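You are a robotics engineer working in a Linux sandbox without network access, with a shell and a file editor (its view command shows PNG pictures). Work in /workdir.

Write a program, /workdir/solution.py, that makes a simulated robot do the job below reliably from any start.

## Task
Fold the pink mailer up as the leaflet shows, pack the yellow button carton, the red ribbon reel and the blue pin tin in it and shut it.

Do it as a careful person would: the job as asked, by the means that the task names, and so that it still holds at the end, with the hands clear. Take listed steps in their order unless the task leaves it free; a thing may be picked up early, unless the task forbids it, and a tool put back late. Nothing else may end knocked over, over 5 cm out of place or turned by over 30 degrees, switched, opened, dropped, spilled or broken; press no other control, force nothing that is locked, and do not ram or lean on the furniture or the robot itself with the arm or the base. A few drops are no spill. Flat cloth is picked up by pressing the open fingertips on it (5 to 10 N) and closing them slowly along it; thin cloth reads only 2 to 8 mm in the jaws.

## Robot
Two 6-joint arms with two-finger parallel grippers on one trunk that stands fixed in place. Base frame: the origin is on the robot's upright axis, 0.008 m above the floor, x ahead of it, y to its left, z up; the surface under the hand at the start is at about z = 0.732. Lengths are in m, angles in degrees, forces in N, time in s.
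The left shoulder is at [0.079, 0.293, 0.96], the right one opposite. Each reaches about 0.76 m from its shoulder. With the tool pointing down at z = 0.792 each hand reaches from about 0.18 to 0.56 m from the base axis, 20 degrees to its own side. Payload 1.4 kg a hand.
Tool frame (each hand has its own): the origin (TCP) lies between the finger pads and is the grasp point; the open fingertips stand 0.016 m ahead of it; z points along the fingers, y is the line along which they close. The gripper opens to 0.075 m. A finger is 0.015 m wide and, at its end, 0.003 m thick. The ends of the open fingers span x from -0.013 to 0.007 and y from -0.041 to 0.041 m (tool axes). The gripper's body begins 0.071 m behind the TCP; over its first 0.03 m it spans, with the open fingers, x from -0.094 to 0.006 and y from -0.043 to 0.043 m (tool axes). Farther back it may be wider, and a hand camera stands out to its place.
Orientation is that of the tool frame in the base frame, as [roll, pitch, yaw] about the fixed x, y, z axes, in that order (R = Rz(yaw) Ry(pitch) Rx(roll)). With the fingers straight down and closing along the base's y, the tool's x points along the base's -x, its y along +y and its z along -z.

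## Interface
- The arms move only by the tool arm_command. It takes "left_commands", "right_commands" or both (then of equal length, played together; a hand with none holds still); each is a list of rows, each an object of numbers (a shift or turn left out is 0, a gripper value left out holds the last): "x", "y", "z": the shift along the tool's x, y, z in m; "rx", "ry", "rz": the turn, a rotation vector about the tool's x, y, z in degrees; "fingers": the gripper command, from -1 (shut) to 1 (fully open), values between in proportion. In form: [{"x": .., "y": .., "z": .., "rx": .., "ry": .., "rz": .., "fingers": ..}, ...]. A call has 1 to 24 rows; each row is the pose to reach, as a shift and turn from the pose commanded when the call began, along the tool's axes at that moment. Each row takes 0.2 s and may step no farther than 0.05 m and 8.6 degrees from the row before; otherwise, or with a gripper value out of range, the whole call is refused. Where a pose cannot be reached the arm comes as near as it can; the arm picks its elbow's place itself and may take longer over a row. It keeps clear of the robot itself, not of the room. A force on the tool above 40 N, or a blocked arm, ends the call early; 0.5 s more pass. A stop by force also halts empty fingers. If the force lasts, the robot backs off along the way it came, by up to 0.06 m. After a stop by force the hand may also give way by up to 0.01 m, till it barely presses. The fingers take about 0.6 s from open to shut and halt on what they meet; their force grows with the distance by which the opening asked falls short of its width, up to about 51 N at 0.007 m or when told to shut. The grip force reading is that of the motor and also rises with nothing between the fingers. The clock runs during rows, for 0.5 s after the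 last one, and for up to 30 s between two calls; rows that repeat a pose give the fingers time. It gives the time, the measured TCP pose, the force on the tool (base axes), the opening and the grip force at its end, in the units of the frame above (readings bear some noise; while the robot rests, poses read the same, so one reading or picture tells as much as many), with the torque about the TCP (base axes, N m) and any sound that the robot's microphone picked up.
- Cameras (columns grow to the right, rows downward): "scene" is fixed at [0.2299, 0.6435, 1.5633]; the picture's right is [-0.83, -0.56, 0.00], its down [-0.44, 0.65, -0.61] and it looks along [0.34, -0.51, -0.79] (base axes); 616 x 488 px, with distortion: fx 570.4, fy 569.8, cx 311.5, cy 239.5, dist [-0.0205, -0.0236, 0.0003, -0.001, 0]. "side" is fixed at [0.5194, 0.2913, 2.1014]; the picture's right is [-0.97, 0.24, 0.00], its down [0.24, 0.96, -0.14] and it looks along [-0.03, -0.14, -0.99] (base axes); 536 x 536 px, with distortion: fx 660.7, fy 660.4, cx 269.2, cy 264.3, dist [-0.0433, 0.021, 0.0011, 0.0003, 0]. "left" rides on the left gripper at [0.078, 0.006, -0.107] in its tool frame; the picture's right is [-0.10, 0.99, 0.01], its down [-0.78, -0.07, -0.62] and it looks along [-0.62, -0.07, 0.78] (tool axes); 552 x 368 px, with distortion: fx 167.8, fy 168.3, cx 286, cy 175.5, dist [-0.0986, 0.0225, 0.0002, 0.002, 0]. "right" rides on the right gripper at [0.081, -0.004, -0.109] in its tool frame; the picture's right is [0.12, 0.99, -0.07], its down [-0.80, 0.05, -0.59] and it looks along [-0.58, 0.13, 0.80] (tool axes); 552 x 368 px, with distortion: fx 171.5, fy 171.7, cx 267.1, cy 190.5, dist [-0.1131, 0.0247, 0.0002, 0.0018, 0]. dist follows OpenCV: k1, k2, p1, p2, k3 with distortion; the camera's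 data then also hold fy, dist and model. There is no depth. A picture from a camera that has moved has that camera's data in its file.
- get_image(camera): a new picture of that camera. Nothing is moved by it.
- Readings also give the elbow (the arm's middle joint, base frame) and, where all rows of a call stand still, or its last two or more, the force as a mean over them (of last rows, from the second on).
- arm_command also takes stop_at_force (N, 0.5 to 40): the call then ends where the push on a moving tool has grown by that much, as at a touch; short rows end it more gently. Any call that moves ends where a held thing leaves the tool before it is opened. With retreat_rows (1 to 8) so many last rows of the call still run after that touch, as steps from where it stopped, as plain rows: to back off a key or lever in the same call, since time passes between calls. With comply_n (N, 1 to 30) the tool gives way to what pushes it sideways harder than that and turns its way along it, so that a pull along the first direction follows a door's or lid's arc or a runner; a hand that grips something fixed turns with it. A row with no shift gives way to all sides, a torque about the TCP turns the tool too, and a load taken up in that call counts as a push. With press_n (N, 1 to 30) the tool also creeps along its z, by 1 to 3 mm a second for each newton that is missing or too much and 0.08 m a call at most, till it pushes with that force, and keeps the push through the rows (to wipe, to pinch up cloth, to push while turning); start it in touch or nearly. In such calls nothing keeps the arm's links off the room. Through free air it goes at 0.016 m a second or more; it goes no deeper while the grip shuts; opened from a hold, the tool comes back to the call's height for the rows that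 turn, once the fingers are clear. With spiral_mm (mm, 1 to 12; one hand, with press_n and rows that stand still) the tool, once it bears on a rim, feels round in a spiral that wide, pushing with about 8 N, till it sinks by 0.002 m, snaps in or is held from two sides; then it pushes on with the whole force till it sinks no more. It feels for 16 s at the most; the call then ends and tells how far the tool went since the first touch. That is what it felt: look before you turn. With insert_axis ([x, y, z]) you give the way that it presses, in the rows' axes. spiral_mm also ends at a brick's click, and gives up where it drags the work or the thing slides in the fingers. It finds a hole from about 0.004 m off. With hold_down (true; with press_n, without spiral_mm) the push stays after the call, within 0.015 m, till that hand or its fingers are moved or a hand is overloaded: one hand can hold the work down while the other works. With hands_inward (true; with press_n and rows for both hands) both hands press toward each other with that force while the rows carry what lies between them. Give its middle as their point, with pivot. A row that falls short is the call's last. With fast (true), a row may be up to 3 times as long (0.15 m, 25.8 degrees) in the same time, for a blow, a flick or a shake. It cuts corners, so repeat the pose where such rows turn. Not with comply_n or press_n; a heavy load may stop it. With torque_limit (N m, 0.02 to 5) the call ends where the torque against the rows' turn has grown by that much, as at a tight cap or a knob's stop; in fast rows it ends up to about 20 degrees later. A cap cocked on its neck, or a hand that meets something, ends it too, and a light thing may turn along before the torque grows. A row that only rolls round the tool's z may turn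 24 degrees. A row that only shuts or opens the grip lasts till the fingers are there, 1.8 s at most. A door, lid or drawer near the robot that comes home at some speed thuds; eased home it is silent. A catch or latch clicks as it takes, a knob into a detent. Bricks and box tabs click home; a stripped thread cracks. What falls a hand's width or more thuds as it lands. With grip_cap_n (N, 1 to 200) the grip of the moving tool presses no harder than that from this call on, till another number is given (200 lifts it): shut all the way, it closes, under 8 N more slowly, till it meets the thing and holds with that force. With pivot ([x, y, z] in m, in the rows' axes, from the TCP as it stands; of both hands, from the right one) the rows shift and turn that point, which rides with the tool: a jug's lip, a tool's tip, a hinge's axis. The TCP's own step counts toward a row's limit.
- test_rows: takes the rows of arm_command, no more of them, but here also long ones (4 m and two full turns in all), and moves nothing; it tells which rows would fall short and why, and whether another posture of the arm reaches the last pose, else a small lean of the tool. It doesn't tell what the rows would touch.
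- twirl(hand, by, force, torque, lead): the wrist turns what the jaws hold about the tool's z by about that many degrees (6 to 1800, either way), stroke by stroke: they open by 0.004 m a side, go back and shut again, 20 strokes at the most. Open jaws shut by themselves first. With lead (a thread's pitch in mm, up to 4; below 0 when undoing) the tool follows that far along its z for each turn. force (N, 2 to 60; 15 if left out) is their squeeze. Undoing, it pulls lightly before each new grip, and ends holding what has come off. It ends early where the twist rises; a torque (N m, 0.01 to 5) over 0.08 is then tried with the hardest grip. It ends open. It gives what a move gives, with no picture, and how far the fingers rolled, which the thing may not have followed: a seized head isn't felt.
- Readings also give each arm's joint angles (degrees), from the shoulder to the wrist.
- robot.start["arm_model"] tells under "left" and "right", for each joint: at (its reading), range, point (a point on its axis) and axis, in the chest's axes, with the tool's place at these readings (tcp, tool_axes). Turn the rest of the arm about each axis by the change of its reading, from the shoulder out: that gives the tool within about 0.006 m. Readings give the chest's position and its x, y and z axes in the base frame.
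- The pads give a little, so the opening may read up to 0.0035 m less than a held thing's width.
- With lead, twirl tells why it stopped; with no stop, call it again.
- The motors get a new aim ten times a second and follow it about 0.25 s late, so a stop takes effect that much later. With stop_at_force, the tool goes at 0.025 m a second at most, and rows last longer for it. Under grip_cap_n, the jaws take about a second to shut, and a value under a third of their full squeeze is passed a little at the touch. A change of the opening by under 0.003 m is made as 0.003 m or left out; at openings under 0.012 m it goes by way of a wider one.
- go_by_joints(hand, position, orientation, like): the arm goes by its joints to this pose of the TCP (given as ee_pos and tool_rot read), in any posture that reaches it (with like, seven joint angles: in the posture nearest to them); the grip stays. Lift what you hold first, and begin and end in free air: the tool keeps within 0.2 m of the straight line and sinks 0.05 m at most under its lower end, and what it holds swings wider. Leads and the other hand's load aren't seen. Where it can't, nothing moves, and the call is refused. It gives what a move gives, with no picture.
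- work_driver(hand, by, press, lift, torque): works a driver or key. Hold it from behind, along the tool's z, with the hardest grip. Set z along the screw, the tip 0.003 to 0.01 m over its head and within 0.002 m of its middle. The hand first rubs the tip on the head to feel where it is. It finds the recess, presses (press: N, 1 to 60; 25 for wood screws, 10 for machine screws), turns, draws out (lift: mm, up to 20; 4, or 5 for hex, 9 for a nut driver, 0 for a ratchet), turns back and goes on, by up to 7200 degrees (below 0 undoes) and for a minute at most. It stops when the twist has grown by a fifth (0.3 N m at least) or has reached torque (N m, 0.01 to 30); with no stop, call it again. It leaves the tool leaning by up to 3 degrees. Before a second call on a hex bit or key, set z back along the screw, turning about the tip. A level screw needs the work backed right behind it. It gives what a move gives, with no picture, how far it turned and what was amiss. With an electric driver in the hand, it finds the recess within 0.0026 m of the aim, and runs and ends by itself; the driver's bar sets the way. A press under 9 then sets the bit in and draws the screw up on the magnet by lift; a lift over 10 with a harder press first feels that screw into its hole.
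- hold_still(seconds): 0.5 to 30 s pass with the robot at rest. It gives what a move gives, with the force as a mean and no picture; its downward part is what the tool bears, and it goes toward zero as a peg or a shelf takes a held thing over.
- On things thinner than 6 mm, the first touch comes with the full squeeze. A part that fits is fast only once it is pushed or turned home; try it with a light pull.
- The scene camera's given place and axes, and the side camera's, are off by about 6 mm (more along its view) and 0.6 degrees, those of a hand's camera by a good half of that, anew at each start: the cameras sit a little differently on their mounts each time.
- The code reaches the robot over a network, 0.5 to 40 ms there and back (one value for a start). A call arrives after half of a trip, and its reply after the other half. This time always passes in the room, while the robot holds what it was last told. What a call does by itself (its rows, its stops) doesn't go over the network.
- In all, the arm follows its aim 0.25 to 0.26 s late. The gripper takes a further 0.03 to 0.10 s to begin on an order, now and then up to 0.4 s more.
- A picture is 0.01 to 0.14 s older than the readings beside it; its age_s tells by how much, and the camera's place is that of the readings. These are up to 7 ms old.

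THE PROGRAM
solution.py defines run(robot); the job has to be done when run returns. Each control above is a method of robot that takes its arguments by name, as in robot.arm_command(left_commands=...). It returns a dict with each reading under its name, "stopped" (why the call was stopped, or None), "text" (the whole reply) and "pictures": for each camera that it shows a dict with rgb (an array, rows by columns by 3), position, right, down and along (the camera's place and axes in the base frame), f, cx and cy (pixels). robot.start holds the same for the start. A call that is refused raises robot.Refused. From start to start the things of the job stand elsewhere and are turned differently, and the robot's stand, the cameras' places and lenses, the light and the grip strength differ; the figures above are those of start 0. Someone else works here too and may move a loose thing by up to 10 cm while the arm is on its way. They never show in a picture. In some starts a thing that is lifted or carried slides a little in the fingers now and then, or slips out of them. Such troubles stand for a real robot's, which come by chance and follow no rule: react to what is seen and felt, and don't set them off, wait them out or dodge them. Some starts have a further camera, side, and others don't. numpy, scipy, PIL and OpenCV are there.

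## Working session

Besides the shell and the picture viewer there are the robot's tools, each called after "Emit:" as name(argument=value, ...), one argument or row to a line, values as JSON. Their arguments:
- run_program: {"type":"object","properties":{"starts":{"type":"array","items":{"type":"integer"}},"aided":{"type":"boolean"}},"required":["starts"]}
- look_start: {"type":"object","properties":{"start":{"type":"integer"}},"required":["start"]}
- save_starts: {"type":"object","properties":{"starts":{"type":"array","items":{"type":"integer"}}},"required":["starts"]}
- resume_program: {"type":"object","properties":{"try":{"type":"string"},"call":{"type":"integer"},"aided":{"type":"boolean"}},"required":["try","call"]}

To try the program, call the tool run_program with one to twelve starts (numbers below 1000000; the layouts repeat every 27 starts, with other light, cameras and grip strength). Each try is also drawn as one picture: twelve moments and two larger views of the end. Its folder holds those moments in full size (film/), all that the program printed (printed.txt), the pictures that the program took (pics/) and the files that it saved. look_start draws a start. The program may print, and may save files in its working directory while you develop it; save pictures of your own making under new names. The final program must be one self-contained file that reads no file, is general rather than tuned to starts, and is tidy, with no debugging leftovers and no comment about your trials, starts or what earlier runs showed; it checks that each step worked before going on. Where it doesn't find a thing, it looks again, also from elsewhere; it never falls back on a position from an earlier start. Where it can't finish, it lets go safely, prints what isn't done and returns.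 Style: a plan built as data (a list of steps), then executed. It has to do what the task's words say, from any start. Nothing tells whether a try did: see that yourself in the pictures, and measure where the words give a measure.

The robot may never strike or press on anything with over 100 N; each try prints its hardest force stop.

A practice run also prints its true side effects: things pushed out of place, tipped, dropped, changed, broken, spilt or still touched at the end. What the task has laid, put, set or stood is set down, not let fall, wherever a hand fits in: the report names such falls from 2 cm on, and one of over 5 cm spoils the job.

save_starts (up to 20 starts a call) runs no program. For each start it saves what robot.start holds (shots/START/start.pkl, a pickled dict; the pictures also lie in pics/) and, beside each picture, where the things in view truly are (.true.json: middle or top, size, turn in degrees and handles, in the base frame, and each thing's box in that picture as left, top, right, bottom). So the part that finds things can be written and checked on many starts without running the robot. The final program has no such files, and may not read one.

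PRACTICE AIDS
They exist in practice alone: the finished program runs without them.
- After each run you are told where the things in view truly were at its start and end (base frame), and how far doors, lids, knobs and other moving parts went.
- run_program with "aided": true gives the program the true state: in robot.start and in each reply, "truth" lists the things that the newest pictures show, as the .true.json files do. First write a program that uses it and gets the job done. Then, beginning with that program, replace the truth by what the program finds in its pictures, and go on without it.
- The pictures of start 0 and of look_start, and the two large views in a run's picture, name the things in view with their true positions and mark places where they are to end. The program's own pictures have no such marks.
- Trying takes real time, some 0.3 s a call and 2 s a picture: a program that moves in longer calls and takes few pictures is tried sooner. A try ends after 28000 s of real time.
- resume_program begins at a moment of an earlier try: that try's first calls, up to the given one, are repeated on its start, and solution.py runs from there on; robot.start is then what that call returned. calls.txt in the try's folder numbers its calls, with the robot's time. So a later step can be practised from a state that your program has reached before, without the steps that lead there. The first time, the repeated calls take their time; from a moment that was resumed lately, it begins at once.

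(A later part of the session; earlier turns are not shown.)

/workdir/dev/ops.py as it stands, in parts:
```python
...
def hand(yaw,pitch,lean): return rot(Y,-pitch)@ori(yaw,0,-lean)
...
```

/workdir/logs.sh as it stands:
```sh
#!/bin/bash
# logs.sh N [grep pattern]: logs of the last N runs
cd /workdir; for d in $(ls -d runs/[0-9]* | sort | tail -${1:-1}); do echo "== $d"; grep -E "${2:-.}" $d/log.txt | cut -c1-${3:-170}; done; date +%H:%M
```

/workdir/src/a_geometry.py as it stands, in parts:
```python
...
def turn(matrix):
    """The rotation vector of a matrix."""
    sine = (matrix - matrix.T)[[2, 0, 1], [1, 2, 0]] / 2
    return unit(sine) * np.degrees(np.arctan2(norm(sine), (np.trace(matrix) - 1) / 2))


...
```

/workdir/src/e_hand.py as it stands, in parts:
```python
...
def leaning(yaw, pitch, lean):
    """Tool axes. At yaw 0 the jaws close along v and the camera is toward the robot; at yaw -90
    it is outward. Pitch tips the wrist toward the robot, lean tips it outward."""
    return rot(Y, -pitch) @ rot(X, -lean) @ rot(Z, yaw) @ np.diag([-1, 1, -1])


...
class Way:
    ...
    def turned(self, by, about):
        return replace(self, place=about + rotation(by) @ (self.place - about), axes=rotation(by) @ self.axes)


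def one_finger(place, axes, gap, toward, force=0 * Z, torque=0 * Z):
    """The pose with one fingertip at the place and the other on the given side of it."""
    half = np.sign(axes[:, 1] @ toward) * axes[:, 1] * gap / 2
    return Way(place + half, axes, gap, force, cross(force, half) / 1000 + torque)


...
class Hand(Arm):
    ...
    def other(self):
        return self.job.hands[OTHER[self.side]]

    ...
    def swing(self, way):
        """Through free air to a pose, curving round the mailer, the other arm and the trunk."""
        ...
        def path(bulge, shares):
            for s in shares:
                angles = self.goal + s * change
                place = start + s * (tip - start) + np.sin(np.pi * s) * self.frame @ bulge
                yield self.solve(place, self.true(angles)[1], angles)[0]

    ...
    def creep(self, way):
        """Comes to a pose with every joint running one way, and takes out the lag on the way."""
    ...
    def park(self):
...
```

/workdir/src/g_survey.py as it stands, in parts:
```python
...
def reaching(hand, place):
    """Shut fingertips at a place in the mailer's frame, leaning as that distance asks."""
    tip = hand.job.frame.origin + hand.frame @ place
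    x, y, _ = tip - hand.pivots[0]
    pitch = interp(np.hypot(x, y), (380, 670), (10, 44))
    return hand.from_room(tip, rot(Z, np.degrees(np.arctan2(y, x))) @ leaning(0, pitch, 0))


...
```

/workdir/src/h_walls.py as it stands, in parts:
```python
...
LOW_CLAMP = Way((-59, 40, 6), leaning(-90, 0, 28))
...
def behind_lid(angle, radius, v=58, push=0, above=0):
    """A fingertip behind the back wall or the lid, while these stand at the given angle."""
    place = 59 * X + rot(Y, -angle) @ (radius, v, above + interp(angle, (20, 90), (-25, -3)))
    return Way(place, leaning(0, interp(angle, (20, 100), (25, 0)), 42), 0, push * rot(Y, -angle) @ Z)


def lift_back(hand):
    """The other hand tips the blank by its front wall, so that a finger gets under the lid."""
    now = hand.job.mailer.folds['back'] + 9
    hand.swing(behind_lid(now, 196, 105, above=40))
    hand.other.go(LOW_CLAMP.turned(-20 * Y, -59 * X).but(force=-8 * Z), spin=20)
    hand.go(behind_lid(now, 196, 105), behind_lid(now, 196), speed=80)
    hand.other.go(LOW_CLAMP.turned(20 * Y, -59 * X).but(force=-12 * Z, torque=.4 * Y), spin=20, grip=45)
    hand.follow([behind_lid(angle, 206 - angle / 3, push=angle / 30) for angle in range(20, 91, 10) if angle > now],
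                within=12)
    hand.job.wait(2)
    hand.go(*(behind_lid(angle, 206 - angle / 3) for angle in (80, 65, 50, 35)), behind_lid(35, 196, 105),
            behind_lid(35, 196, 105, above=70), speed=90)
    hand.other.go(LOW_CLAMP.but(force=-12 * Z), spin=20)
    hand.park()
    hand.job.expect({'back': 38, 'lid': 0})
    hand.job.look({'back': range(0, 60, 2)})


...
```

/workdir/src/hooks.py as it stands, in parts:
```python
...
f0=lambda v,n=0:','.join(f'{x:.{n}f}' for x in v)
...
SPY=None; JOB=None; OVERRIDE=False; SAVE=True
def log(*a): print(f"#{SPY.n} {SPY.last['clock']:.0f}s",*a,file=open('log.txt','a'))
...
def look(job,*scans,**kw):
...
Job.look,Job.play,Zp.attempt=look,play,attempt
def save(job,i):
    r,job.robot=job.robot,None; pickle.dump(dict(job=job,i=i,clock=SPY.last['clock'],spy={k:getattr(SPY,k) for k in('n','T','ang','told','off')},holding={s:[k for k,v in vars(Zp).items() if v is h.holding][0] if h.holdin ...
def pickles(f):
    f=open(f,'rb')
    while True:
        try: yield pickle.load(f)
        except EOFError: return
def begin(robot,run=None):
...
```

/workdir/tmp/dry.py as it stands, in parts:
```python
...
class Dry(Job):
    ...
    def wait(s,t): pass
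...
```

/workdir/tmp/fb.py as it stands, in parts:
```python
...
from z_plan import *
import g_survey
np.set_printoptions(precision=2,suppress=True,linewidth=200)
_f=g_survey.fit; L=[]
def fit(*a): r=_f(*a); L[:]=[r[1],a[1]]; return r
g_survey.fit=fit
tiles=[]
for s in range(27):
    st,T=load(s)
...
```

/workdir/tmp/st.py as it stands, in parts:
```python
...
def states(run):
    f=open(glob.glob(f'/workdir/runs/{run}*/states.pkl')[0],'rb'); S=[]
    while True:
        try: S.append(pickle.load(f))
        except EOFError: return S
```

Emit:
run_program(
  starts=[0,7,12,20,24,3],
  aided=true,
)

```text
start 0: the program ran to its end; ended at 319 s after 284 calls; force stops 0; side effects: notions mailer front is still touched; picture: runs/092_start0/film.png
truly, at the start (base frame, m): pink mailer middle [0.378, 0.192, 0.734], turned -102.0 degrees; yellow button carton middle [0.511, -0.102, 0.75], turned 46.0 degrees; pink mailer inside top [0.382, 0.191, 0.735], turned -102.0 degrees; red ribbon reel middle [0.351, -0.118, 0.749], turned 149.0 degrees; blue pin tin middle [0.424, -0.13, 0.749], turned 121.0 degrees; pink mailer front wall middle [0.29, 0.21, 0.734], turned to 0.0 degrees (shut 90.0, open 0.0); pink mailer right outer wall middle [0.352, 0.069, 0.734], turned to -0.0 degrees (shut 90.0, open 0.0); pink mailer back wall middle [0.467, 0.173, 0.734], turned to -0.0 degrees (shut 90.0, open 0.0); pink mailer right front ear middle [0.267, 0.096, 0.734], turned to -0.0 degrees (shut 90.0, open 0.0); pink mailer right wall top middle [0.345, 0.035, 0.734], turned to 0.0 degrees (shut 90.0, open 0.0); pink mailer right back ear middle [0.441, 0.06, 0.734], turned to 0.0 degrees (shut 90.0, open 0.0); pink mailer left outer wall middle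 [0.404, 0.314, 0.734], turned to -0.0 degrees (shut 90.0, open 0.0); pink mailer right inner wall middle [0.338, 0.002, 0.734], turned to 0.0 degrees (shut 90.0, open 0.0); pink mailer left front ear middle [0.315, 0.324, 0.734], turned to -0.0 degrees (shut 90.0, open 0.0); notions board middle [0.429, -0.112, 0.737], turned -83.0 degrees; pink mailer left back ear middle [0.489, 0.287, 0.734], turned to 0.0 degrees (shut 90.0, open 0.0)
truly, at the end (base frame, m): pink mailer middle [0.398, 0.178, 0.734], turned -91.0 degrees; yellow button carton middle [0.511, -0.102, 0.75], turned 46.0 degrees; pink mailer inside top [0.402, 0.178, 0.735], turned -91.0 degrees; red ribbon reel middle [0.351, -0.118, 0.749], turned 149.0 degrees; blue pin tin middle [0.424, -0.13, 0.749], turned 121.0 degrees; pink mailer front wall middle [0.339, 0.179, 0.765], turned to 90.8 degrees (shut 90.0, open 0.0); pink mailer right front ear middle [0.337, 0.063, 0.764], turned to -0.7 degrees (shut 90.0, open 0.0); pink mailer right outer wall middle [0.396, 0.053, 0.734], turned to 0.5 degrees (shut 90.0, open 0.0); pink mailer right wall top middle [0.395, 0.018, 0.734], turned to 0.1 degrees (shut 90.0, open 0.0); pink mailer left inner wall middle [0.402, 0.372, 0.734], turned to -0.0 degrees (shut 90.0, open 0.0); pink mailer left front ear middle [0.341, 0.295, 0.764], turned to -0.7 degrees (shut 90.0, open 0.0); pink mailer left wall top middle [0.401, 0.338, 0.734], turned to 0.1 degrees (shut 90.0, open 0.0); pink mailer right inner wall middle [0.394, -0.016, 0.735], turned to -0.0 degrees (shut 90.0, open 0.0); pink mailer back wall middle [0.489, 0.176, 0.734], turned to -0.0 degrees (shut 90.0, open 0.0); pink mailer right back ear middle [0.485, 0.06, 0.734], turned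 to 0.5 degrees (shut 90.0, open 0.0); pink mailer left outer wall middle [0.401, 0.303, 0.734], turned to 0.0 degrees (shut 90.0, open 0.0)
truly, parts that move: pink mailer front wall turns from 90 (shut) to 0 (open) degrees: 0 at the start, 0 to 138.6 on the way, 90.8 at the end; pink mailer right outer wall turns from 90 (shut) to 0 (open) degrees: -0 at the start, -0 to 0.5 on the way, 0.5 at the end; pink mailer back wall turns from 90 (shut) to 0 (open) degrees: -0 at the start, -0 to 0.1 on the way, -0 at the end; pink mailer right front ear turns from 90 (shut) to 0 (open) degrees: -0 at the start, -7.9 to -0 on the way, -0.7 at the end; pink mailer right wall top turns from 90 (shut) to 0 (open) degrees: 0 at the start, 0 to 0.1 on the way, 0.1 at the end; pink mailer right back ear turns from 90 (shut) to 0 (open) degrees: 0 at the start, 0 to 0.5 on the way, 0.5 at the end; pink mailer left outer wall turns from 90 (shut) to 0 (open) degrees: -0 at the start, -0 to 0.1 on the way, 0 at the end; pink mailer right inner wall turns from 90 (shut) to 0 (open) degrees: 0 at the start, 0 to 0 on the way, -0 at the end
find the mailer: what the left camera saw does not agree
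lift the back wall off the table: the back crease stands at -0 degrees
lift the back wall off the table: the back crease stands at -0 degrees
lift the back wall off the table: the back crease stands at -0 degrees

start 7: the program ran to its end; ended at 279 s after 254 calls; force stops 0; side effects: notions mailer front is still touched; picture: runs/092_start7/film.png
truly, at the start (base frame, m): pink mailer middle [0.348, 0.094, 0.741], turned -79.0 degrees; yellow button carton middle [0.457, -0.227, 0.757], turned 136.0 degrees; pink mailer inside top [0.352, 0.095, 0.742], turned -79.0 degrees; red ribbon reel middle [0.307, -0.225, 0.758], turned 7.0 degrees; blue pin tin middle [0.376, -0.238, 0.756], turned 52.0 degrees; pink mailer front wall middle [0.259, 0.077, 0.741], turned to 0.0 degrees (shut 90.0, open 0.0); pink mailer right front ear middle [0.283, -0.037, 0.741], turned to -0.0 degrees (shut 90.0, open 0.0); notions board middle [0.373, -0.232, 0.744], turned -87.0 degrees; pink mailer right outer wall middle [0.372, -0.028, 0.741], turned to -0.0 degrees (shut 90.0, open 0.0); pink mailer right wall top middle [0.379, -0.063, 0.741], turned to 0.0 degrees (shut 90.0, open 0.0); pink mailer right inner wall middle [0.385, -0.096, 0.741], turned to 0.0 degrees (shut 90.0, open 0.0); pink mailer left front ear middle [0.237, 0.191, 0.741], turned to -0.0 degrees (shut 90.0, open 0.0); pink mailer back wall middle [0.437, 0.112, 0.741], turned to -0.0 degrees (shut 90.0, open 0.0); pink mailer left outer wall middle [0.323, 0.217, 0.741], turned to -0.0 degrees (shut 90.0, open 0.0); pink mailer right back ear middle [0.458, -0.002, 0.741], turned to 0.0 degrees (shut 90.0, open 0.0); pink mailer left wall top middle [0.316, 0.251, 0.741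], turned to 0.0 degrees (shut 90.0, open 0.0)
truly, at the end (base frame, m): pink mailer middle [0.37, 0.097, 0.741], turned -82.0 degrees; yellow button carton middle [0.457, -0.227, 0.757], turned 136.0 degrees; pink mailer inside top [0.374, 0.097, 0.743], turned -82.0 degrees; red ribbon reel middle [0.307, -0.225, 0.758], turned 7.0 degrees; blue pin tin middle [0.376, -0.238, 0.756], turned 52.0 degrees; pink mailer front wall middle [0.311, 0.088, 0.772], turned to 90.0 degrees (shut 90.0, open 0.0); pink mailer right front ear middle [0.328, -0.027, 0.771], turned to -0.4 degrees (shut 90.0, open 0.0); pink mailer right outer wall middle [0.388, -0.027, 0.741], turned to 0.1 degrees (shut 90.0, open 0.0); pink mailer right wall top middle [0.393, -0.061, 0.741], turned to 0.1 degrees (shut 90.0, open 0.0); pink mailer left inner wall middle [0.341, 0.289, 0.741], turned to -0.0 degrees (shut 90.0, open 0.0); pink mailer left wall top middle [0.346, 0.255, 0.741], turned to 0.1 degrees (shut 90.0, open 0.0); pink mailer left front ear middle [0.294, 0.203, 0.771], turned to -0.4 degrees (shut 90.0, open 0.0); pink mailer back wall middle [0.459, 0.11, 0.741], turned to -0.0 degrees (shut 90.0, open 0.0); pink mailer right inner wall middle [0.398, -0.095, 0.741], turned to -0.0 degrees (shut 90.0, open 0.0); pink mailer right back ear middle [0.475, -0.005, 0.741], turned to 0.1 degrees (shut 90.0, open 0.0); pink mailer left outer wall middle [0.351, 0.22, 0.741], turned to -0.0 degrees (shut 90.0, open 0.0)
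truly, parts that move: pink mailer front wall turns from 90 (shut) to 0 (open) degrees: 0 at the start, 0 to 141 on the way, 90 at the end; pink mailer right front ear turns from 90 (shut) to 0 (open) degrees: -0 at the start, -12.8 to -0 on the way, -0.4 at the end; pink mailer right outer wall turns from 90 (shut) to 0 (open) degrees: -0 at the start, -0 to 0.1 on the way, 0.1 at the end; pink mailer right wall top turns from 90 (shut) to 0 (open) degrees: 0 at the start, 0 to 0.1 on the way, 0.1 at the end; pink mailer right inner wall turns from 90 (shut) to 0 (open) degrees: 0 at the start, 0 to 0 on the way, -0 at the end; pink mailer left front ear turns from 90 (shut) to 0 (open) degrees: -0 at the start, -12.8 to -0 on the way, -0.4 at the end; pink mailer back wall turns from 90 (shut) to 0 (open) degrees: -0 at the start, -0 to 0.1 on the way, -0 at the end; pink mailer left outer wall turns from 90 (shut) to 0 (open) degrees: -0 at the start, -0 to 0.2 on the way, -0 at the end
lift the front wall off the table: the front crease stands at 9 degrees
lift the back wall off the table: the back crease stands at -0 degrees
lift the back wall off the table: the back crease stands at -1 degrees
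lift the back wall off the table: the back crease stands at -1 degrees

start 12: the program ran to its end; ended at 292 s after 270 calls; force stops 0; side effects: notions mailer front is still touched; picture: runs/092_start12/film.png
truly, at the start (base frame, m): pink mailer middle [0.373, 0.041, 0.742], turned -74.0 degrees; yellow button carton middle [0.544, -0.279, 0.758], turned -152.0 degrees; pink mailer inside top [0.377, 0.042, 0.743], turned -74.0 degrees; red ribbon reel middle [0.389, -0.329, 0.758], turned 16.0 degrees; blue pin tin middle [0.469, -0.297, 0.758], turned -104.0 degrees; pink mailer front wall middle [0.286, 0.017, 0.742], turned to 0.0 degrees (shut 90.0, open 0.0); pink mailer left front ear middle [0.256, 0.129, 0.742], turned to -0.0 degrees (shut 90.0, open 0.0); pink mailer left outer wall middle [0.339, 0.162, 0.742], turned to -0.0 degrees (shut 90.0, open 0.0); pink mailer right front ear middle [0.319, -0.095, 0.742], turned to -0.0 degrees (shut 90.0, open 0.0); pink mailer left wall top middle [0.33, 0.195, 0.742], turned to 0.0 degrees (shut 90.0, open 0.0); pink mailer right outer wall middle [0.407, -0.079, 0.742], turned to -0.0 degrees (shut 90.0, open 0.0); pink mailer back wall middle [0.46, 0.066, 0.742], turned to -0.0 degrees (shut 90.0, open 0.0); pink mailer left inner wall middle [0.321, 0.228, 0.742], turned to 0.0 degrees (shut 90.0, open 0.0); pink mailer left back ear middle [0.428, 0.177, 0.742], turned to 0.0 degrees (shut 90.0, open 0.0); pink mailer right wall top middle [0.417, -0.113, 0.742], turned to 0.0 degrees (shut 90.0, open 0.0); pink mailer right inner wall middle [0.426, -0.146, 0.742], turned to 0.0 degrees (shut 90.0, open 0.0)
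truly, at the end (base frame, m): pink mailer middle [0.397, 0.046, 0.742], turned -81.0 degrees; yellow button carton middle [0.544, -0.279, 0.758], turned -152.0 degrees; pink mailer inside top [0.401, 0.047, 0.744], turned -81.0 degrees; red ribbon reel middle [0.389, -0.329, 0.758], turned 16.0 degrees; blue pin tin middle [0.469, -0.297, 0.758], turned -104.0 degrees; pink mailer front wall middle [0.339, 0.037, 0.773], turned to 90.3 degrees (shut 90.0, open 0.0); pink mailer right front ear middle [0.356, -0.077, 0.772], turned to -0.4 degrees (shut 90.0, open 0.0); pink mailer right outer wall middle [0.416, -0.077, 0.742], turned to 0.0 degrees (shut 90.0, open 0.0); pink mailer right wall top middle [0.421, -0.112, 0.742], turned to 0.1 degrees (shut 90.0, open 0.0); pink mailer left inner wall middle [0.367, 0.238, 0.742], turned to -0.0 degrees (shut 90.0, open 0.0); pink mailer left wall top middle [0.373, 0.204, 0.742], turned to 0.1 degrees (shut 90.0, open 0.0); pink mailer left front ear middle [0.321, 0.152, 0.772], turned to -0.4 degrees (shut 90.0, open 0.0); pink mailer right inner wall middle [0.427, -0.145, 0.742], turned to -0.0 degrees (shut 90.0, open 0.0); pink mailer back wall middle [0.487, 0.06, 0.742], turned to -0.0 degrees (shut 90.0, open 0.0); pink mailer right back ear middle [0.503, -0.055, 0.742], turned to 0.1 degrees (shut 90.0, open 0.0); pink mailer left outer wall middle [0.378, 0.17, 0.742], turned to -0.0 degrees (shut 90.0, open 0.0)
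truly, parts that move: pink mailer front wall turns from 90 (shut) to 0 (open) degrees: 0 at the start, 0 to 140.9 on the way, 90.3 at the end; pink mailer left front ear turns from 90 (shut) to 0 (open) degrees: -0 at the start, -12.5 to -0 on the way, -0.4 at the end; pink mailer left outer wall turns from 90 (shut) to 0 (open) degrees: -0 at the start, -0 to 0.2 on the way, -0 at the end; pink mailer right front ear turns from 90 (shut) to 0 (open) degrees: -0 at the start, -12.5 to -0 on the way, -0.4 at the end; pink mailer left wall top turns from 90 (shut) to 0 (open) degrees: 0 at the start, 0 to 0.1 on the way, 0.1 at the end; pink mailer right outer wall turns from 90 (shut) to 0 (open) degrees: -0 at the start, -0 to 0.1 on the way, 0 at the end; pink mailer back wall turns from 90 (shut) to 0 (open) degrees: -0 at the start, -0 to -0 on the way, -0 at the end; pink mailer left inner wall turns from 90 (shut) to 0 (open) degrees: 0 at the start, 0 to 0 on the way, -0 at the end
lift the front wall off the table: the front crease stands at 6 degrees
lift the front wall off the table: the front crease stands at 7 degrees
lift the back wall off the table: the back crease stands at -0 degrees
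lift the back wall off the table: the back crease stands at -0 degrees
lift the back wall off the table: the back crease stands at -0 degrees

start 20: the program ran to its end; ended at 363 s after 352 calls; force stops 0; side effects: notions mailer front is still touched; picture: runs/092_start20/film.png
truly, at the start (base frame, m): pink mailer middle [0.413, 0.133, 0.744], turned -131.0 degrees; yellow button carton middle [0.419, -0.159, 0.76], turned 112.0 degrees; pink mailer inside top [0.416, 0.13, 0.745], turned -131.0 degrees; red ribbon reel middle [0.278, -0.122, 0.76], turned -49.0 degrees; blue pin tin middle [0.351, -0.122, 0.76], turned -105.0 degrees; notions board middle [0.353, -0.135, 0.747], turned -105.0 degrees; pink mailer right front ear middle [0.27, 0.103, 0.744], turned to -0.0 degrees (shut 90.0, open 0.0); pink mailer front wall middle [0.344, 0.192, 0.744], turned to 0.0 degrees (shut 90.0, open 0.0); pink mailer right outer wall middle [0.332, 0.038, 0.744], turned to -0.0 degrees (shut 90.0, open 0.0); pink mailer right wall top middle [0.309, 0.012, 0.744], turned to 0.0 degrees (shut 90.0, open 0.0); pink mailer right inner wall middle [0.287, -0.014, 0.744], turned to 0.0 degrees (shut 90.0, open 0.0); pink mailer right back ear middle [0.405, -0.013, 0.744], turned to 0.0 degrees (shut 90.0, open 0.0); pink mailer right lid wing middle [0.481, -0.064, 0.744], turned to 0.0 degrees (shut 90.0, open 0.0); pink mailer back wall middle [0.482, 0.074, 0.744], turned to -0.0 degrees (shut 90.0, open 0.0); pink mailer left front ear middle [0.421, 0.279, 0.744], turned to -0.0 degrees (shut 90.0, open 0.0); pink mailer left outer wall middle [0.494, 0.228, 0.744], turned to -0.0 degrees (shut 90.0, open 0.0)
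truly, at the end (base frame, m): pink mailer middle [0.402, 0.16, 0.744], turned -90.0 degrees; yellow button carton middle [0.419, -0.159, 0.76], turned 112.0 degrees; pink mailer inside top [0.406, 0.16, 0.745], turned -90.0 degrees; red ribbon reel middle [0.278, -0.122, 0.76], turned -49.0 degrees; blue pin tin middle [0.351, -0.122, 0.76], turned -105.0 degrees; pink mailer front wall middle [0.343, 0.16, 0.775], turned to 90.1 degrees (shut 90.0, open 0.0); pink mailer right front ear middle [0.344, 0.043, 0.774], turned to -1.2 degrees (shut 90.0, open 0.0); pink mailer right outer wall middle [0.403, 0.035, 0.744], turned to 0.1 degrees (shut 90.0, open 0.0); pink mailer right wall top middle [0.403, 0.0, 0.744], turned to 0.1 degrees (shut 90.0, open 0.0); pink mailer left inner wall middle [0.401, 0.354, 0.744], turned to -0.0 degrees (shut 90.0, open 0.0); pink mailer left wall top middle [0.401, 0.32, 0.744], turned to 0.1 degrees (shut 90.0, open 0.0); pink mailer left front ear middle [0.342, 0.276, 0.774], turned to -1.2 degrees (shut 90.0, open 0.0); pink mailer right inner wall middle [0.404, -0.034, 0.744], turned to -0.0 degrees (shut 90.0, open 0.0); pink mailer back wall middle [0.493, 0.161, 0.744], turned to -0.0 degrees (shut 90.0, open 0.0); pink mailer right back ear middle [0.492, 0.044, 0.744], turned to 0.1 degrees (shut 90.0, open 0.0); pink mailer left outer wall middle [0.401, 0.285, 0.744], turned to 0.0 degrees (shut 90.0, open 0.0)
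truly, parts that move: pink mailer right front ear turns from 90 (shut) to 0 (open) degrees: -0 at the start, -2.5 to -0 on the way, -1.2 at the end; pink mailer front wall turns from 90 (shut) to 0 (open) degrees: 0 at the start, 0 to 135.7 on the way, 90.1 at the end; pink mailer right outer wall turns from 90 (shut) to 0 (open) degrees: -0 at the start, -0 to 0.1 on the way, 0.1 at the end; pink mailer right wall top turns from 90 (shut) to 0 (open) degrees: 0 at the start, 0 to 0.1 on the way, 0.1 at the end; pink mailer right inner wall turns from 90 (shut) to 0 (open) degrees: 0 at the start, 0 to 0 on the way, -0 at the end; pink mailer right back ear turns from 90 (shut) to 0 (open) degrees: 0 at the start, 0 to 0.1 on the way, 0.1 at the end; pink mailer right lid wing turns from 90 (shut) to 0 (open) degrees: 0 at the start, 0 to 0 on the way, 0 at the end; pink mailer back wall turns from 90 (shut) to 0 (open) degrees: -0 at the start, -0 to 0.1 on the way, -0 at the end
slide the blank within reach: the blank did not slide all the way
lift the front wall off the table: the front crease stands at 0 degrees
lift the front wall off the table: the front crease stands at 0 degrees
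lift the front wall off the table: the front crease stands at 0 degrees
lift the front wall off the table: the front crease stands at 1 degrees
lift the front wall off the table: the front crease stands at 1 degrees
lift the front wall off the table: the front crease stands at 0 degrees
lift the back wall off the table: the back crease stands at -1 degrees
lift the back wall off the table: the back crease stands at -2 degrees
lift the back wall off the table: the back crease stands at -2 degrees

start 24: the program ran to its end; ended at 314 s after 282 calls; force stops 0; side effects: notions mailer front is still touched; picture: runs/092_start24/film.png
truly, at the start (base frame, m): pink mailer middle [0.472, 0.167, 0.739], turned -91.0 degrees; yellow button carton middle [0.399, -0.132, 0.754], turned -5.0 degrees; pink mailer inside top [0.476, 0.167, 0.74], turned -91.0 degrees; red ribbon reel middle [0.473, -0.148, 0.755], turned -149.0 degrees; blue pin tin middle [0.557, -0.185, 0.755], turned 105.0 degrees; pink mailer front wall middle [0.382, 0.169, 0.739], turned to 0.0 degrees (shut 90.0, open 0.0); pink mailer left front ear middle [0.385, 0.285, 0.739], turned to -0.0 degrees (shut 90.0, open 0.0); pink mailer right front ear middle [0.38, 0.053, 0.739], turned to -0.0 degrees (shut 90.0, open 0.0); pink mailer left outer wall middle [0.475, 0.292, 0.739], turned to -0.0 degrees (shut 90.0, open 0.0); pink mailer right outer wall middle [0.469, 0.042, 0.739], turned to -0.0 degrees (shut 90.0, open 0.0); pink mailer left wall top middle [0.476, 0.327, 0.739], turned to 0.0 degrees (shut 90.0, open 0.0); pink mailer right wall top middle [0.468, 0.007, 0.739], turned to 0.0 degrees (shut 90.0, open 0.0); pink mailer back wall middle [0.563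, 0.165, 0.739], turned to -0.0 degrees (shut 90.0, open 0.0); pink mailer left inner wall middle [0.476, 0.361, 0.739], turned to 0.0 degrees (shut 90.0, open 0.0); pink mailer right inner wall middle [0.468, -0.027, 0.739], turned to 0.0 degrees (shut 90.0, open 0.0); pink mailer left back ear middle [0.564, 0.281, 0.739], turned to 0.0 degrees (shut 90.0, open 0.0)
truly, at the end (base frame, m): pink mailer middle [0.446, 0.144, 0.739], turned -90.0 degrees; yellow button carton middle [0.399, -0.132, 0.754], turned -5.0 degrees; pink mailer inside top [0.45, 0.144, 0.74], turned -90.0 degrees; red ribbon reel middle [0.473, -0.148, 0.755], turned -149.0 degrees; blue pin tin middle [0.557, -0.185, 0.755], turned 105.0 degrees; pink mailer front wall middle [0.387, 0.144, 0.77], turned to 90.7 degrees (shut 90.0, open 0.0); pink mailer right front ear middle [0.388, 0.028, 0.769], turned to -0.6 degrees (shut 90.0, open 0.0); pink mailer right outer wall middle [0.447, 0.019, 0.739], turned to 0.0 degrees (shut 90.0, open 0.0); pink mailer right wall top middle [0.447, -0.016, 0.739], turned to 0.1 degrees (shut 90.0, open 0.0); pink mailer left inner wall middle [0.445, 0.338, 0.739], turned to -0.0 degrees (shut 90.0, open 0.0); pink mailer left front ear middle [0.387, 0.26, 0.769], turned to -0.6 degrees (shut 90.0, open 0.0); pink mailer left wall top middle [0.445, 0.304, 0.739], turned to 0.1 degrees (shut 90.0, open 0.0); pink mailer right inner wall middle [0.447, -0.05, 0.739], turned to -0.0 degrees (shut 90.0, open 0.0); pink mailer back wall middle [0.537, 0.144, 0.739], turned to -0.0 degrees (shut 90.0, open 0.0); pink mailer right back ear middle [0.536, 0.028, 0.739], turned to 0.0 degrees (shut 90.0, open 0.0); pink mailer left outer wall middle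 [0.445, 0.269, 0.739], turned to 0.0 degrees (shut 90.0, open 0.0)
truly, parts that move: pink mailer front wall turns from 90 (shut) to 0 (open) degrees: 0 at the start, 0 to 139 on the way, 90.7 at the end; pink mailer left front ear turns from 90 (shut) to 0 (open) degrees: -0 at the start, -8.6 to -0 on the way, -0.6 at the end; pink mailer right front ear turns from 90 (shut) to 0 (open) degrees: -0 at the start, -8.6 to -0 on the way, -0.6 at the end; pink mailer left outer wall turns from 90 (shut) to 0 (open) degrees: -0 at the start, -0 to 0.1 on the way, 0 at the end; pink mailer right outer wall turns from 90 (shut) to 0 (open) degrees: -0 at the start, -0 to 0.1 on the way, 0 at the end; pink mailer left wall top turns from 90 (shut) to 0 (open) degrees: 0 at the start, 0 to 0.1 on the way, 0.1 at the end; pink mailer right wall top turns from 90 (shut) to 0 (open) degrees: 0 at the start, 0 to 0.1 on the way, 0.1 at the end; pink mailer back wall turns from 90 (shut) to 0 (open) degrees: -0 at the start, -0 to -0 on the way, -0 at the end
lift the front wall off the table: the front crease stands at 1 degrees
lift the front wall off the table: the front crease stands at 4 degrees
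lift the back wall off the table: the back crease stands at -1 degrees
lift the back wall off the table: the back crease stands at -1 degrees
lift the back wall off the table: the back crease stands at -1 degrees

start 3: the program ran to its end; ended at 125 s after 120 calls; force stops 0; side effects: none; picture: runs/092_start3/film.png
truly, at the start (base frame, m): pink mailer middle [0.313, 0.127, 0.736], turned -67.0 degrees; yellow button carton middle [0.428, -0.195, 0.751], turned 120.0 degrees; pink mailer inside top [0.316, 0.129, 0.737], turned -67.0 degrees; red ribbon reel middle [0.293, -0.126, 0.751], turned -140.0 degrees; blue pin tin middle [0.347, -0.159, 0.751], turned 20.0 degrees; notions board middle [0.359, -0.154, 0.739], turned -115.0 degrees; pink mailer front wall middle [0.229, 0.092, 0.736], turned to 0.0 degrees (shut 90.0, open 0.0); pink mailer back wall middle [0.396, 0.162, 0.736], turned to -0.0 degrees (shut 90.0, open 0.0); pink mailer left outer wall middle [0.265, 0.243, 0.736], turned to -0.0 degrees (shut 90.0, open 0.0); pink mailer left front ear middle [0.186, 0.2, 0.736], turned to -0.0 degrees (shut 90.0, open 0.0); pink mailer left back ear middle [0.35, 0.269, 0.736], turned to 0.0 degrees (shut 90.0, open 0.0); pink mailer left wall top middle [0.251, 0.275, 0.736], turned to 0.0 degrees (shut 90.0, open 0.0); pink mailer right outer wall middle [0.361, 0.012, 0.736], turned to -0.0 degrees (shut 90.0, open 0.0); pink mailer right inner wall middle [0.387, -0.052, 0.736], turned to 0.0 degrees (shut 90.0, open 0.0); pink mailer right front ear middle [0.275, -0.014, 0.736], turned to -0.0 degrees (shut 90.0, open 0.0); pink mailer right wall top middle [0.374, -0.02, 0.736], turned to 0.0 degrees (shut 90.0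, open 0.0)
truly, at the end (base frame, m): pink mailer middle [0.313, 0.127, 0.736], turned -67.0 degrees; yellow button carton middle [0.428, -0.195, 0.751], turned 120.0 degrees; pink mailer inside top [0.316, 0.129, 0.737], turned -67.0 degrees; red ribbon reel middle [0.293, -0.126, 0.751], turned -140.0 degrees; blue pin tin middle [0.347, -0.159, 0.751], turned 20.0 degrees; pink mailer left wall top middle [0.251, 0.275, 0.736], turned to 0.0 degrees (shut 90.0, open 0.0); pink mailer left outer wall middle [0.265, 0.242, 0.736], turned to -0.0 degrees (shut 90.0, open 0.0); pink mailer left inner wall middle [0.238, 0.306, 0.736], turned to 0.0 degrees (shut 90.0, open 0.0); pink mailer left front ear middle [0.186, 0.2, 0.736], turned to 0.0 degrees (shut 90.0, open 0.0); pink mailer right inner wall middle [0.387, -0.052, 0.736], turned to 0.0 degrees (shut 90.0, open 0.0); pink mailer right wall top middle [0.374, -0.021, 0.736], turned to 0.1 degrees (shut 90.0, open 0.0); pink mailer left back ear middle [0.35, 0.269, 0.736], turned to 0.0 degrees (shut 90.0, open 0.0); pink mailer right outer wall middle [0.361, 0.012, 0.736], turned to -0.0 degrees (shut 90.0, open 0.0); notions board middle [0.359, -0.154, 0.739], turned -115.0 degrees; pink mailer right front ear middle [0.275, -0.015, 0.736], turned to 0.0 degrees (shut 90.0, open 0.0); pink mailer right back ear middle [0.44, 0.054, 0.736], turned to 0.0 degrees (shut 90.0, open 0.0)
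truly, parts that move: pink mailer front wall turns from 90 (shut) to 0 (open) degrees: 0 at the start, 0 to 0 on the way, 0 at the end; pink mailer back wall turns from 90 (shut) to 0 (open) degrees: -0 at the start, -0 to -0 on the way, -0 at the end; pink mailer left outer wall turns from 90 (shut) to 0 (open) degrees: -0 at the start, -0 to -0 on the way, -0 at the end; pink mailer left front ear turns from 90 (shut) to 0 (open) degrees: -0 at the start, -0 to -0 on the way, 0 at the end; pink mailer left back ear turns from 90 (shut) to 0 (open) degrees: 0 at the start, 0 to 0 on the way, 0 at the end; pink mailer left wall top turns from 90 (shut) to 0 (open) degrees: 0 at the start, 0 to 0 on the way, 0 at the end; pink mailer right outer wall turns from 90 (shut) to 0 (open) degrees: -0 at the start, -0 to -0 on the way, -0 at the end; pink mailer right inner wall turns from 90 (shut) to 0 (open) degrees: 0 at the start, 0 to 0 on the way, 0 at the end
slide the blank within reach: left hand out of reach, approached as far as the arm can
slide the blank within reach: left hand out of reach, approached as far as the arm can
slide the blank within reach: left hand out of reach, approached as far as the arm can
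```

```bash
cd /workdir && ./logs.sh 6 'FAIL|GAVE|CRASH|end|\[(2|4|11|13)\]|EXTRA' 170
```

```text
== runs/092_start0
#38 40s [0] calibrate  FAIL Trouble('what the left camera saw does not agree')['calibrate:61'] 381,193,-12
#159 166s [2] lift_front left ok 400,186,0 front=12
#239 250s [4] lift_back left FAIL the back crease stands at -0 degrees 401,181,-0 front=90
#263 285s [4] lift_back left FAIL the back crease stands at -0 degrees 402,180,-1
#284 318s [4] lift_back left FAIL the back crease stands at -0 degrees 402,179,-1
#284 318s GAVE UP
#284 318s end real 513 cpu 19
== runs/092_start12
#116 118s [2] lift_front left FAIL the front crease stands at 6 degrees 393,53,11 front=7
#132 130s [2] lift_front left FAIL the front crease stands at 7 degrees 395,53,11
#149 146s [2] lift_front left ok 395,53,11 front=23
#230 231s [4] lift_back left FAIL the back crease stands at -0 degrees 394,51,11 front=90
#250 261s [4] lift_back left FAIL the back crease stands at -0 degrees 394,50,10
#270 292s [4] lift_back left FAIL the back crease stands at -0 degrees 393,49,9
#270 292s GAVE UP
#270 292s end real 480 cpu 18
== runs/092_start20
#99 108s [1] slide_blank  FAIL the blank did not slide all the way 396,164,-8
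#131 134s [2] lift_front left FAIL the front crease stands at 0 degrees 391,162,2
#147 146s [2] lift_front left FAIL the front crease stands at 0 degrees 390,162,2
#163 159s [2] lift_front left FAIL the front crease stands at 0 degrees 389,162,2
#179 172s [2] lift_front left FAIL the front crease stands at 1 degrees 388,162,2
#195 184s [2] lift_front left FAIL the front crease stands at 1 degrees 387,162,2
#211 197s [2] lift_front left FAIL the front crease stands at 0 degrees 386,162,2
#227 210s [2] lift_front left ok 387,162,2 front=11
#311 298s [4] lift_back left FAIL the back crease stands at -1 degrees 396,161,3 front=90
#331 330s [4] lift_back left FAIL the back crease stands at -2 degrees 396,159,2
#352 363s [4] lift_back left FAIL the back crease stands at -2 degrees 397,157,1
#352 363s GAVE UP
#352 363s end real 616 cpu 22
== runs/092_start24
#116 121s [2] lift_front left FAIL the front crease stands at 1 degrees 447,144,3
#132 134s [2] lift_front left FAIL the front crease stands at 4 degrees 446,144,3
#149 149s [2] lift_front left ok 446,144,4 front=17
#229 235s [4] lift_back left FAIL the back crease stands at -1 degrees 449,142,2 front=90
#251 270s [4] lift_back left FAIL the back crease stands at -1 degrees 448,140,1
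#282 313s [4] lift_back left FAIL the back crease stands at -1 degrees 448,139,1
#282 313s GAVE UP
#282 313s end real 537 cpu 18
== runs/092_start3
#91 98s EXTRA {'left hand out of reach, approached as far as the arm can': "row 2 (row 2: the arm would meet the robot's body; short by 0.01 m and 0.0 degrees)"}
#91 98s [1] slide_blank  FAIL Trouble('left hand out of reach, approached as far as the arm can')['slide_blank:142', 'both:135', 'play:45'] 311,132,23
#92 98s EXTRA {'left hand out of reach, approached as far as the arm can': "row 1 (row 1: the arm would meet the robot's body; short by 0.007 m and 1.0 degrees)"}
#93 100s EXTRA {'left hand out of reach, approached as far as the arm can': "row 3 (row 3: the arm would meet the robot's body; short by 0.019 m and 3.0 degrees)"}
#103 108s EXTRA {'left hand out of reach, approached as far as the arm can': "row 2 (row 2: the arm would meet the robot's body; short by 0.006 m and 0.0 degrees)"}
#103 108s [1] slide_blank  FAIL Trouble('left hand out of reach, approached as far as the arm can')['slide_blank:142', 'both:135', 'play:45'] 311,132,23
#104 109s EXTRA {'left hand out of reach, approached as far as the arm can': "row 1 (row 1: the arm would meet the robot's body; short by 0.007 m and 1.0 degrees)"}
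#105 110s EXTRA {'left hand out of reach, approached as far as the arm can': "row 3 (row 3: the arm would meet the robot's body; short by 0.014 m and 2.0 degrees)"}
#115 119s EXTRA {'left hand out of reach, approached as far as the arm can': "row 2 (row 2: the arm would meet the robot's body; short by 0.005 m and 0.0 degrees)"}
#115 119s [1] slide_blank  FAIL Trouble('left hand out of reach, approached as far as the arm can')['slide_blank:142', 'both:135', 'play:45'] 311,132,23
#116 119s EXTRA {'left hand out of reach, approached as far as the arm can': "row 1 (row 1: the arm would meet the robot's body; short by 0.006 m and 1.0 degrees)"}
#117 121s EXTRA {'left hand out of reach, approached as far as the arm can': "row 3 (row 3: the arm would meet the robot's body; short by 0.009 m and 1.0 degrees)"}
#120 125s GAVE UP
#120 125s end real 139 cpu 13
== runs/092_start7
#117 119s [2] lift_front left FAIL the front crease stands at 9 degrees 369,101,10 front=9
#134 134s [2] lift_front left ok 370,101,10 front=22
#214 218s [4] lift_back left FAIL the back crease stands at -0 degrees 370,100,10 front=90
#234 248s [4] lift_back left FAIL the back crease stands at -1 degrees 368,98,9
#254 279s [4] lift_back left FAIL the back crease stands at -1 degrees 367,97,8
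#254 279s GAVE UP
#254 279s end real 464 cpu 17
16:34
```

```bash
cd /workdir && grep -E "lift_back|hold:" runs/092_start7/moves.txt | sed -n '5,20p' | cut -c1-130; grep lift_front runs/092_start20/moves.txt | sed -n '1,22p' | cut -c1-110; grep -E "^ *(19[0-9]|20[0-3])\b" runs/092_start7/calls.txt | cut -c1-60 | head -3; grep "\[3\]" runs/092_start*/log.txt
```

```text
#176 hold:17 l 33,71,81 e4,1,2 f-0,-1,-1 g0 c-0,0,0,0 
#177 hold:17 l -1,190,130 e-1,-0,-0 f-0,0,0 g0 c-0,0,0,0 
#182 hold:26 r -67,85,89 e-2,-0,-1 f0,0,0 g51 c0,1,0,0 
#187 hold:28 r -67,41,4 e-2,1,-2 f0,-0,1 g51 c0,1,0,0 
#188 hold:29 r -58,40,5 e1,-0,-1 f0,-0,0 g2 c1,0,0,0 front=90
#189 hold:32 r -59,42,3 e-0,2,-3 f-0,0,-11 g2 c1,0,0,0 
#190 hold:32 r -59,41,3 e0,1,-3 f0,0,-11 g2 c1,0,0,0 
#195 lift_back:96 l 251,107,47 e0,2,1 f1,-0,-1 g0 c0,0,0,0 
#196 lift_back:97 r -62,41,3 e-1,1,-2 f-1,1,-6 g2 c0,0,0,0 front=70
#197 lift_back:98 l 256,54,6 e-1,-4,0 f-0,1,0 g0 c0,0,0,0 
#198 lift_back:99 r -58,41,3 e-1,1,-3 f-1,1,-11 g2 c-1,-0,0,0 front=111
#199 lift_back:100 l 255,54,51 e0,-4,6 f-0,1,-1 g0 c-1,-0,0,0 
#200 lift_back:100 l 236,54,80 e-4,-4,1 f-0,2,-0 g0 c-1,-0,0,0 
#201 lift_back:100 l 215,57,108 e-4,-1,-1 f-0,1,0 g0 c-1,-0,0,0 
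#202 lift_back:100 l 190,58,136 e-2,0,1 f-0,1,-0 g0 c-1,-0,0,0 
#203 lift_back:100 l 159,59,155 e-4,1,0 f-0,0,-0 g0 c-1,-0,0,0 
#116 lift_front:50 l -94,51,43 e-4,1,-1 f0,1,1 g75 c-1,0,0,0 
#121 lift_front:52 l -92,48,20 e-2,-2,1 f1,2,-2 g75 c-0,1,0,0 
#122 lift_front:53 l -87,52,5 e1,-1,-1 f1,2,1 g75 c-0,1,0,0 
#123 lift_front:53 l -91,49,-1 e-1,-1,0 f1,2,1 g75 c-0,1,0,0 
#124 lift_front:55 l -100,50,-5 e-10,-0,-4 f-1,4,-19 g75 c-0,1,0,0 
#125 lift_front:56 l -96,50,-5 e-10,-0,-4 f-1,3,-19 g63 c-1,1,0,0 
#126 lift_front:57 l -84,50,13 e-6,0,-9 f1,4,-13 g52 c-1,1,0,0 
#127 lift_front:61 l -94,48,58 e-3,-2,-2 f1,3,2 g75 c2,0,0,0 
#132 lift_front:50 l -94,49,42 e-4,-1,-1 f1,3,1 g75 c-0,0,0,1 
#137 lift_front:52 l -92,49,19 e-1,-1,1 f1,3,-1 g75 c-0,0,0,1 
#138 lift_front:53 l -90,51,6 e1,-0,0 f-0,-0,-0 g75 c-0,0,0,1 
#139 lift_front:53 l -91,50,-3 e-1,-0,-1 f-0,0,1 g75 c-0,0,0,1 
#140 lift_front:55 l -96,48,-6 e-5,-2,-4 f-1,4,-19 g75 c-0,0,0,1 
#141 lift_front:56 l -93,49,-6 e-7,-1,-5 f-1,4,-19 g68 c-1,0,0,1 
#142 lift_front:57 l -78,49,13 e0,-1,-9 f-1,2,-15 g53 c-2,0,0,1 
#143 lift_front:61 l -93,49,60 e-3,-1,-0 f1,2,0 g75 c-1,0,0,1 
#148 lift_front:50 l -92,51,43 e-2,1,-1 f0,-0,0 g75 c0,0,0,1 
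#153 lift_front:52 l -91,50,18 e-1,-0,-1 f0,1,1 g75 c0,0,0,1 
#154 lift_front:53 l -88,51,6 e1,-0,0 f-0,-0,0 g75 c0,0,0,1 
#155 lift_front:53 l -91,50,-3 e-0,0,-1 f-1,-1,2 g75 c0,0,0,1 
#156 lift_front:55 l -96,49,-6 e-5,-1,-4 f-2,2,-18 g75 c0,0,0,1 
#157 lift_front:56 l -93,50,-5 e-7,-0,-4 f-1,2,-19 g68 c-1,0,0,1 
190 187.1 s arm_command
191 187.1 s get_image
192 187.1 s get_image
runs/092_start0/log.txt:#199 202s [3] fold_front right ok 400,183,0 front=81
runs/092_start12/log.txt:#191 185s [3] fold_front right ok 396,53,11 front=82
runs/092_start20/log.txt:#271 251s [3] fold_front right ok 392,163,4 front=80
runs/092_start24/log.txt:#189 188s [3] fold_front right ok 446,144,4 front=82
runs/092_start7/log.txt:#175 172s [3] fold_front right ok 370,101,10 front=82
```

```bash
cd /workdir && python3 - <<'EOF'
p='src/h_walls.py'; s=open(p).read()
s=s.replace('''    hand.other.go(LOW_CLAMP.turned(-20 * Y, -59 * X).but(force=-8 * Z), spin=20)
''','''    hand.other.go(LOW_CLAMP.turned(-10 * X, 100 * Y), speed=30, spin=10)
''')
s=s.replace('''    hand.other.go(LOW_CLAMP.turned(20 * Y, -59 * X).but(force=-12 * Z, torque=.4 * Y), spin=20, grip=45)
''','''    hand.other.go(LOW_CLAMP, LOW_CLAMP.turned(20 * Y, -59 * X).but(force=-12 * Z, torque=.4 * Y), spin=15, grip=45)
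''')
s=s.replace("behind_lid(now, 196, 105, above=40)","behind_lid(now, 196, 105, above=60)")
open(p,'w').write(s)
p='src/g_survey.py'; s=open(p).read()
s=s.replace("(380, 670), (10, 44))","(180, 380, 670), (-18, 10, 44))")
open(p,'w').write(s)
p='src/hooks.py'; s=open(p).read()
s=s.replace("def save(job,i):",'''import g_survey
_gfit,_cal=g_survey.fit,Arm.calibrate
def gfit(*a):
    r=_gfit(*a); v=a[1][-1]; print(f'fit q{r[1]:.2f}',f0(turn(v.axes@v.pose[0].T),1),f0(v.eye-v.pose[1]),file=open('cal.txt','a')); return r
def cal(s,sights): r=_cal(s,sights); print(f'  cal {r:.2f}',file=open('cal.txt','a')); return r
g_survey.fit,Arm.calibrate=gfit,cal
def save(job,i):''')
open(p,'w').write(s)
EOF
cat > callno.sh <<'EOF'
#!/bin/bash
# callno.sh run step : the call number at which that step ended well
cd /workdir; python3 - "$@" <<'PY'
import sys; sys.path[:0]=['/workdir/src']
import hooks
for run in sys.argv[2:]:
    C=[l.split() for l in open(f'runs/{run}/calls.txt') if l.split() and l.split()[0].isdigit()]
    for d in hooks.pickles(f'runs/{run}/states.pkl'):
        if d['i']==int(sys.argv[1])+1: print(run,'n',d['spy']['n'],'clock',d['clock'],[' '.join(c[:2]+c[3:4]) for c in C if abs(int(c[0])-d['spy']['n'])<2],'of',C[-1][0])
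PY
EOF
chmod +x callno.sh; ./callno.sh 1 092_start20; head -3 runs/092_start20/calls.txt; tail -1 runs/092_start20/log.txt
cat > solution.py <<'EOF'
import sys; sys.path[:0]=['/workdir/src']
import hooks
from hooks import *
def probe(hand,t0,tw,grip,push,lean,inset=6):
    def at(height, tilt, gap=75, push=0, twist=0):
        return one_finger(np.array([-59+inset, 50, height]), rot(Y, tilt) @ leaning(-90, 0, lean), gap, -X, -push * Z, twist * Y)
    hand.job.look(); hand.go(at(20, t0)); hand.creep(at(0, t0)); hand.running = 0 * hand.running
    hand.go(*(at(0, t0, 75, push * s, tw * s) for s in (.2, .55, 1)), keep=True)
    hand.go(at(0, t0, 66, push, tw).but(gap=54), keep=True, grip=grip); r=[f'{hand.width:.0f}']
    hand.go(at(1.3, 8, 65.5, push-1, .3).but(gap=54), keep=True, speed=200, spin=50)
    for k in range(4):
        r.append(f"{hooks.SPY.ang['front']:.1f}")
        if hooks.SPY.ang['front']<3: break
        hand.job.wait(1)
    hand.go(at(0, 0, 66, 10).but(gap=54), at(0, 0, 75, 3), at(45, 0), speed=60)
    log('P',t0,tw,grip,push,lean,inset,'|',*r,'| rest %.1f'%hooks.SPY.ang['front'])
def run(robot):
    job,i=begin(robot,'092'); hooks.SAVE=False; h=job.hands['left']; job.poses.pop('side',0); job.poses.pop('scene')
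    h.park(); h.other.park(); h.swing(Way((-90,50,45),leaning(-90,0,8),75))
    for a in [(-2,-.3,17,24,8),(-3.5,-.3,17,24,8),(-3.5,-.6,17,24,8),(-5,-.6,17,24,8),(-3.5,-.6,12,24,8),(-3.5,-.6,24,24,8),(-3.5,-.6,24,32,8),(-2,-.3,24,32,8),(-3.5,-.6,17,24,0),(-3.5,-.6,17,24,20),(-2,-.3,17,24,20),(-2,-.3,17,24,0),(-3.5,-.6,17,24,35),(-3.5,-.4,10,16,8),(-2,-.3,17,24,8)]:
        probe(h,*a)
EOF
```

```text
092_start20 n 114 clock 118.0 ['113 118.2 get_image', '114 118.2 get_image', '115 119.9 arm_command'] of 352
1 0.1 s get_image
2 0.1 s get_image
3 0.1 s get_image
#352 363s end real 616 cpu 22
```

Emit:
resume_program(
  try="092_start20",
  call=114,
  aided=true,
)

```text
start 20: the program ran to its end; ended at 340 s after 179 calls; force stops 0; side effects: none; picture: runs/093_start20/film.png
truly, at the start (base frame, m): pink mailer middle [0.413, 0.133, 0.744], turned -131.0 degrees; yellow button carton middle [0.419, -0.159, 0.76], turned 112.0 degrees; pink mailer inside top [0.416, 0.13, 0.745], turned -131.0 degrees; red ribbon reel middle [0.278, -0.122, 0.76], turned -49.0 degrees; blue pin tin middle [0.351, -0.122, 0.76], turned -105.0 degrees; notions board middle [0.353, -0.135, 0.747], turned -105.0 degrees; pink mailer right front ear middle [0.27, 0.103, 0.744], turned to -0.0 degrees (shut 90.0, open 0.0); pink mailer front wall middle [0.344, 0.192, 0.744], turned to 0.0 degrees (shut 90.0, open 0.0); pink mailer right outer wall middle [0.332, 0.038, 0.744], turned to -0.0 degrees (shut 90.0, open 0.0); pink mailer right wall top middle [0.309, 0.012, 0.744], turned to 0.0 degrees (shut 90.0, open 0.0); pink mailer right inner wall middle [0.287, -0.014, 0.744], turned to 0.0 degrees (shut 90.0, open 0.0); pink mailer right back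 ear middle [0.405, -0.013, 0.744], turned to 0.0 degrees (shut 90.0, open 0.0); pink mailer right lid wing middle [0.481, -0.064, 0.744], turned to 0.0 degrees (shut 90.0, open 0.0); pink mailer back wall middle [0.482, 0.074, 0.744], turned to -0.0 degrees (shut 90.0, open 0.0); pink mailer left front ear middle [0.421, 0.279, 0.744], turned to -0.0 degrees (shut 90.0, open 0.0); pink mailer left outer wall middle [0.494, 0.228, 0.744], turned to -0.0 degrees (shut 90.0, open 0.0)
truly, at the end (base frame, m): pink mailer middle [0.392, 0.166, 0.744], turned -88.0 degrees; yellow button carton middle [0.419, -0.159, 0.76], turned 112.0 degrees; pink mailer inside top [0.396, 0.166, 0.745], turned -88.0 degrees; red ribbon reel middle [0.278, -0.122, 0.76], turned -49.0 degrees; blue pin tin middle [0.351, -0.122, 0.76], turned -105.0 degrees; pink mailer front wall middle [0.302, 0.163, 0.744], turned to 0.0 degrees (shut 90.0, open 0.0); pink mailer left front ear middle [0.299, 0.279, 0.744], turned to 0.1 degrees (shut 90.0, open 0.0); pink mailer left outer wall middle [0.388, 0.291, 0.744], turned to 0.0 degrees (shut 90.0, open 0.0); pink mailer right inner wall middle [0.398, -0.028, 0.744], turned to -0.0 degrees (shut 90.0, open 0.0); pink mailer right wall top middle [0.397, 0.006, 0.744], turned to 0.1 degrees (shut 90.0, open 0.0); pink mailer left wall top middle [0.387, 0.326, 0.744], turned to 0.1 degrees (shut 90.0, open 0.0); pink mailer right outer wall middle [0.396, 0.041, 0.744], turned to 0.0 degrees (shut 90.0, open 0.0); pink mailer right front ear middle [0.307, 0.047, 0.744], turned to 0.0 degrees (shut 90.0, open 0.0); notions board middle [0.353, -0.135, 0.747], turned -105.0 degrees; pink mailer left inner wall middle [0.386, 0.36, 0.744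], turned to -0.0 degrees (shut 90.0, open 0.0); pink mailer right back ear middle [0.485, 0.053, 0.744], turned to 0.0 degrees (shut 90.0, open 0.0)
truly, parts that move: pink mailer right front ear turns from 90 (shut) to 0 (open) degrees: -0 at the start, -0 to -0 on the way, 0 at the end; pink mailer front wall turns from 90 (shut) to 0 (open) degrees: 0 at the start, 0 to 12.9 on the way, 0 at the end; pink mailer right outer wall turns from 90 (shut) to 0 (open) degrees: -0 at the start, -0 to 0.1 on the way, 0 at the end; pink mailer right wall top turns from 90 (shut) to 0 (open) degrees: 0 at the start, 0 to 0.1 on the way, 0.1 at the end; pink mailer right inner wall turns from 90 (shut) to 0 (open) degrees: 0 at the start, 0 to 0 on the way, -0 at the end; pink mailer right back ear turns from 90 (shut) to 0 (open) degrees: 0 at the start, 0 to 0 on the way, 0 at the end; pink mailer right lid wing turns from 90 (shut) to 0 (open) degrees: 0 at the start, 0 to 0 on the way, 0 at the end; pink mailer back wall turns from 90 (shut) to 0 (open) degrees: -0 at the start, -0 to -0 on the way, -0 at the end
```

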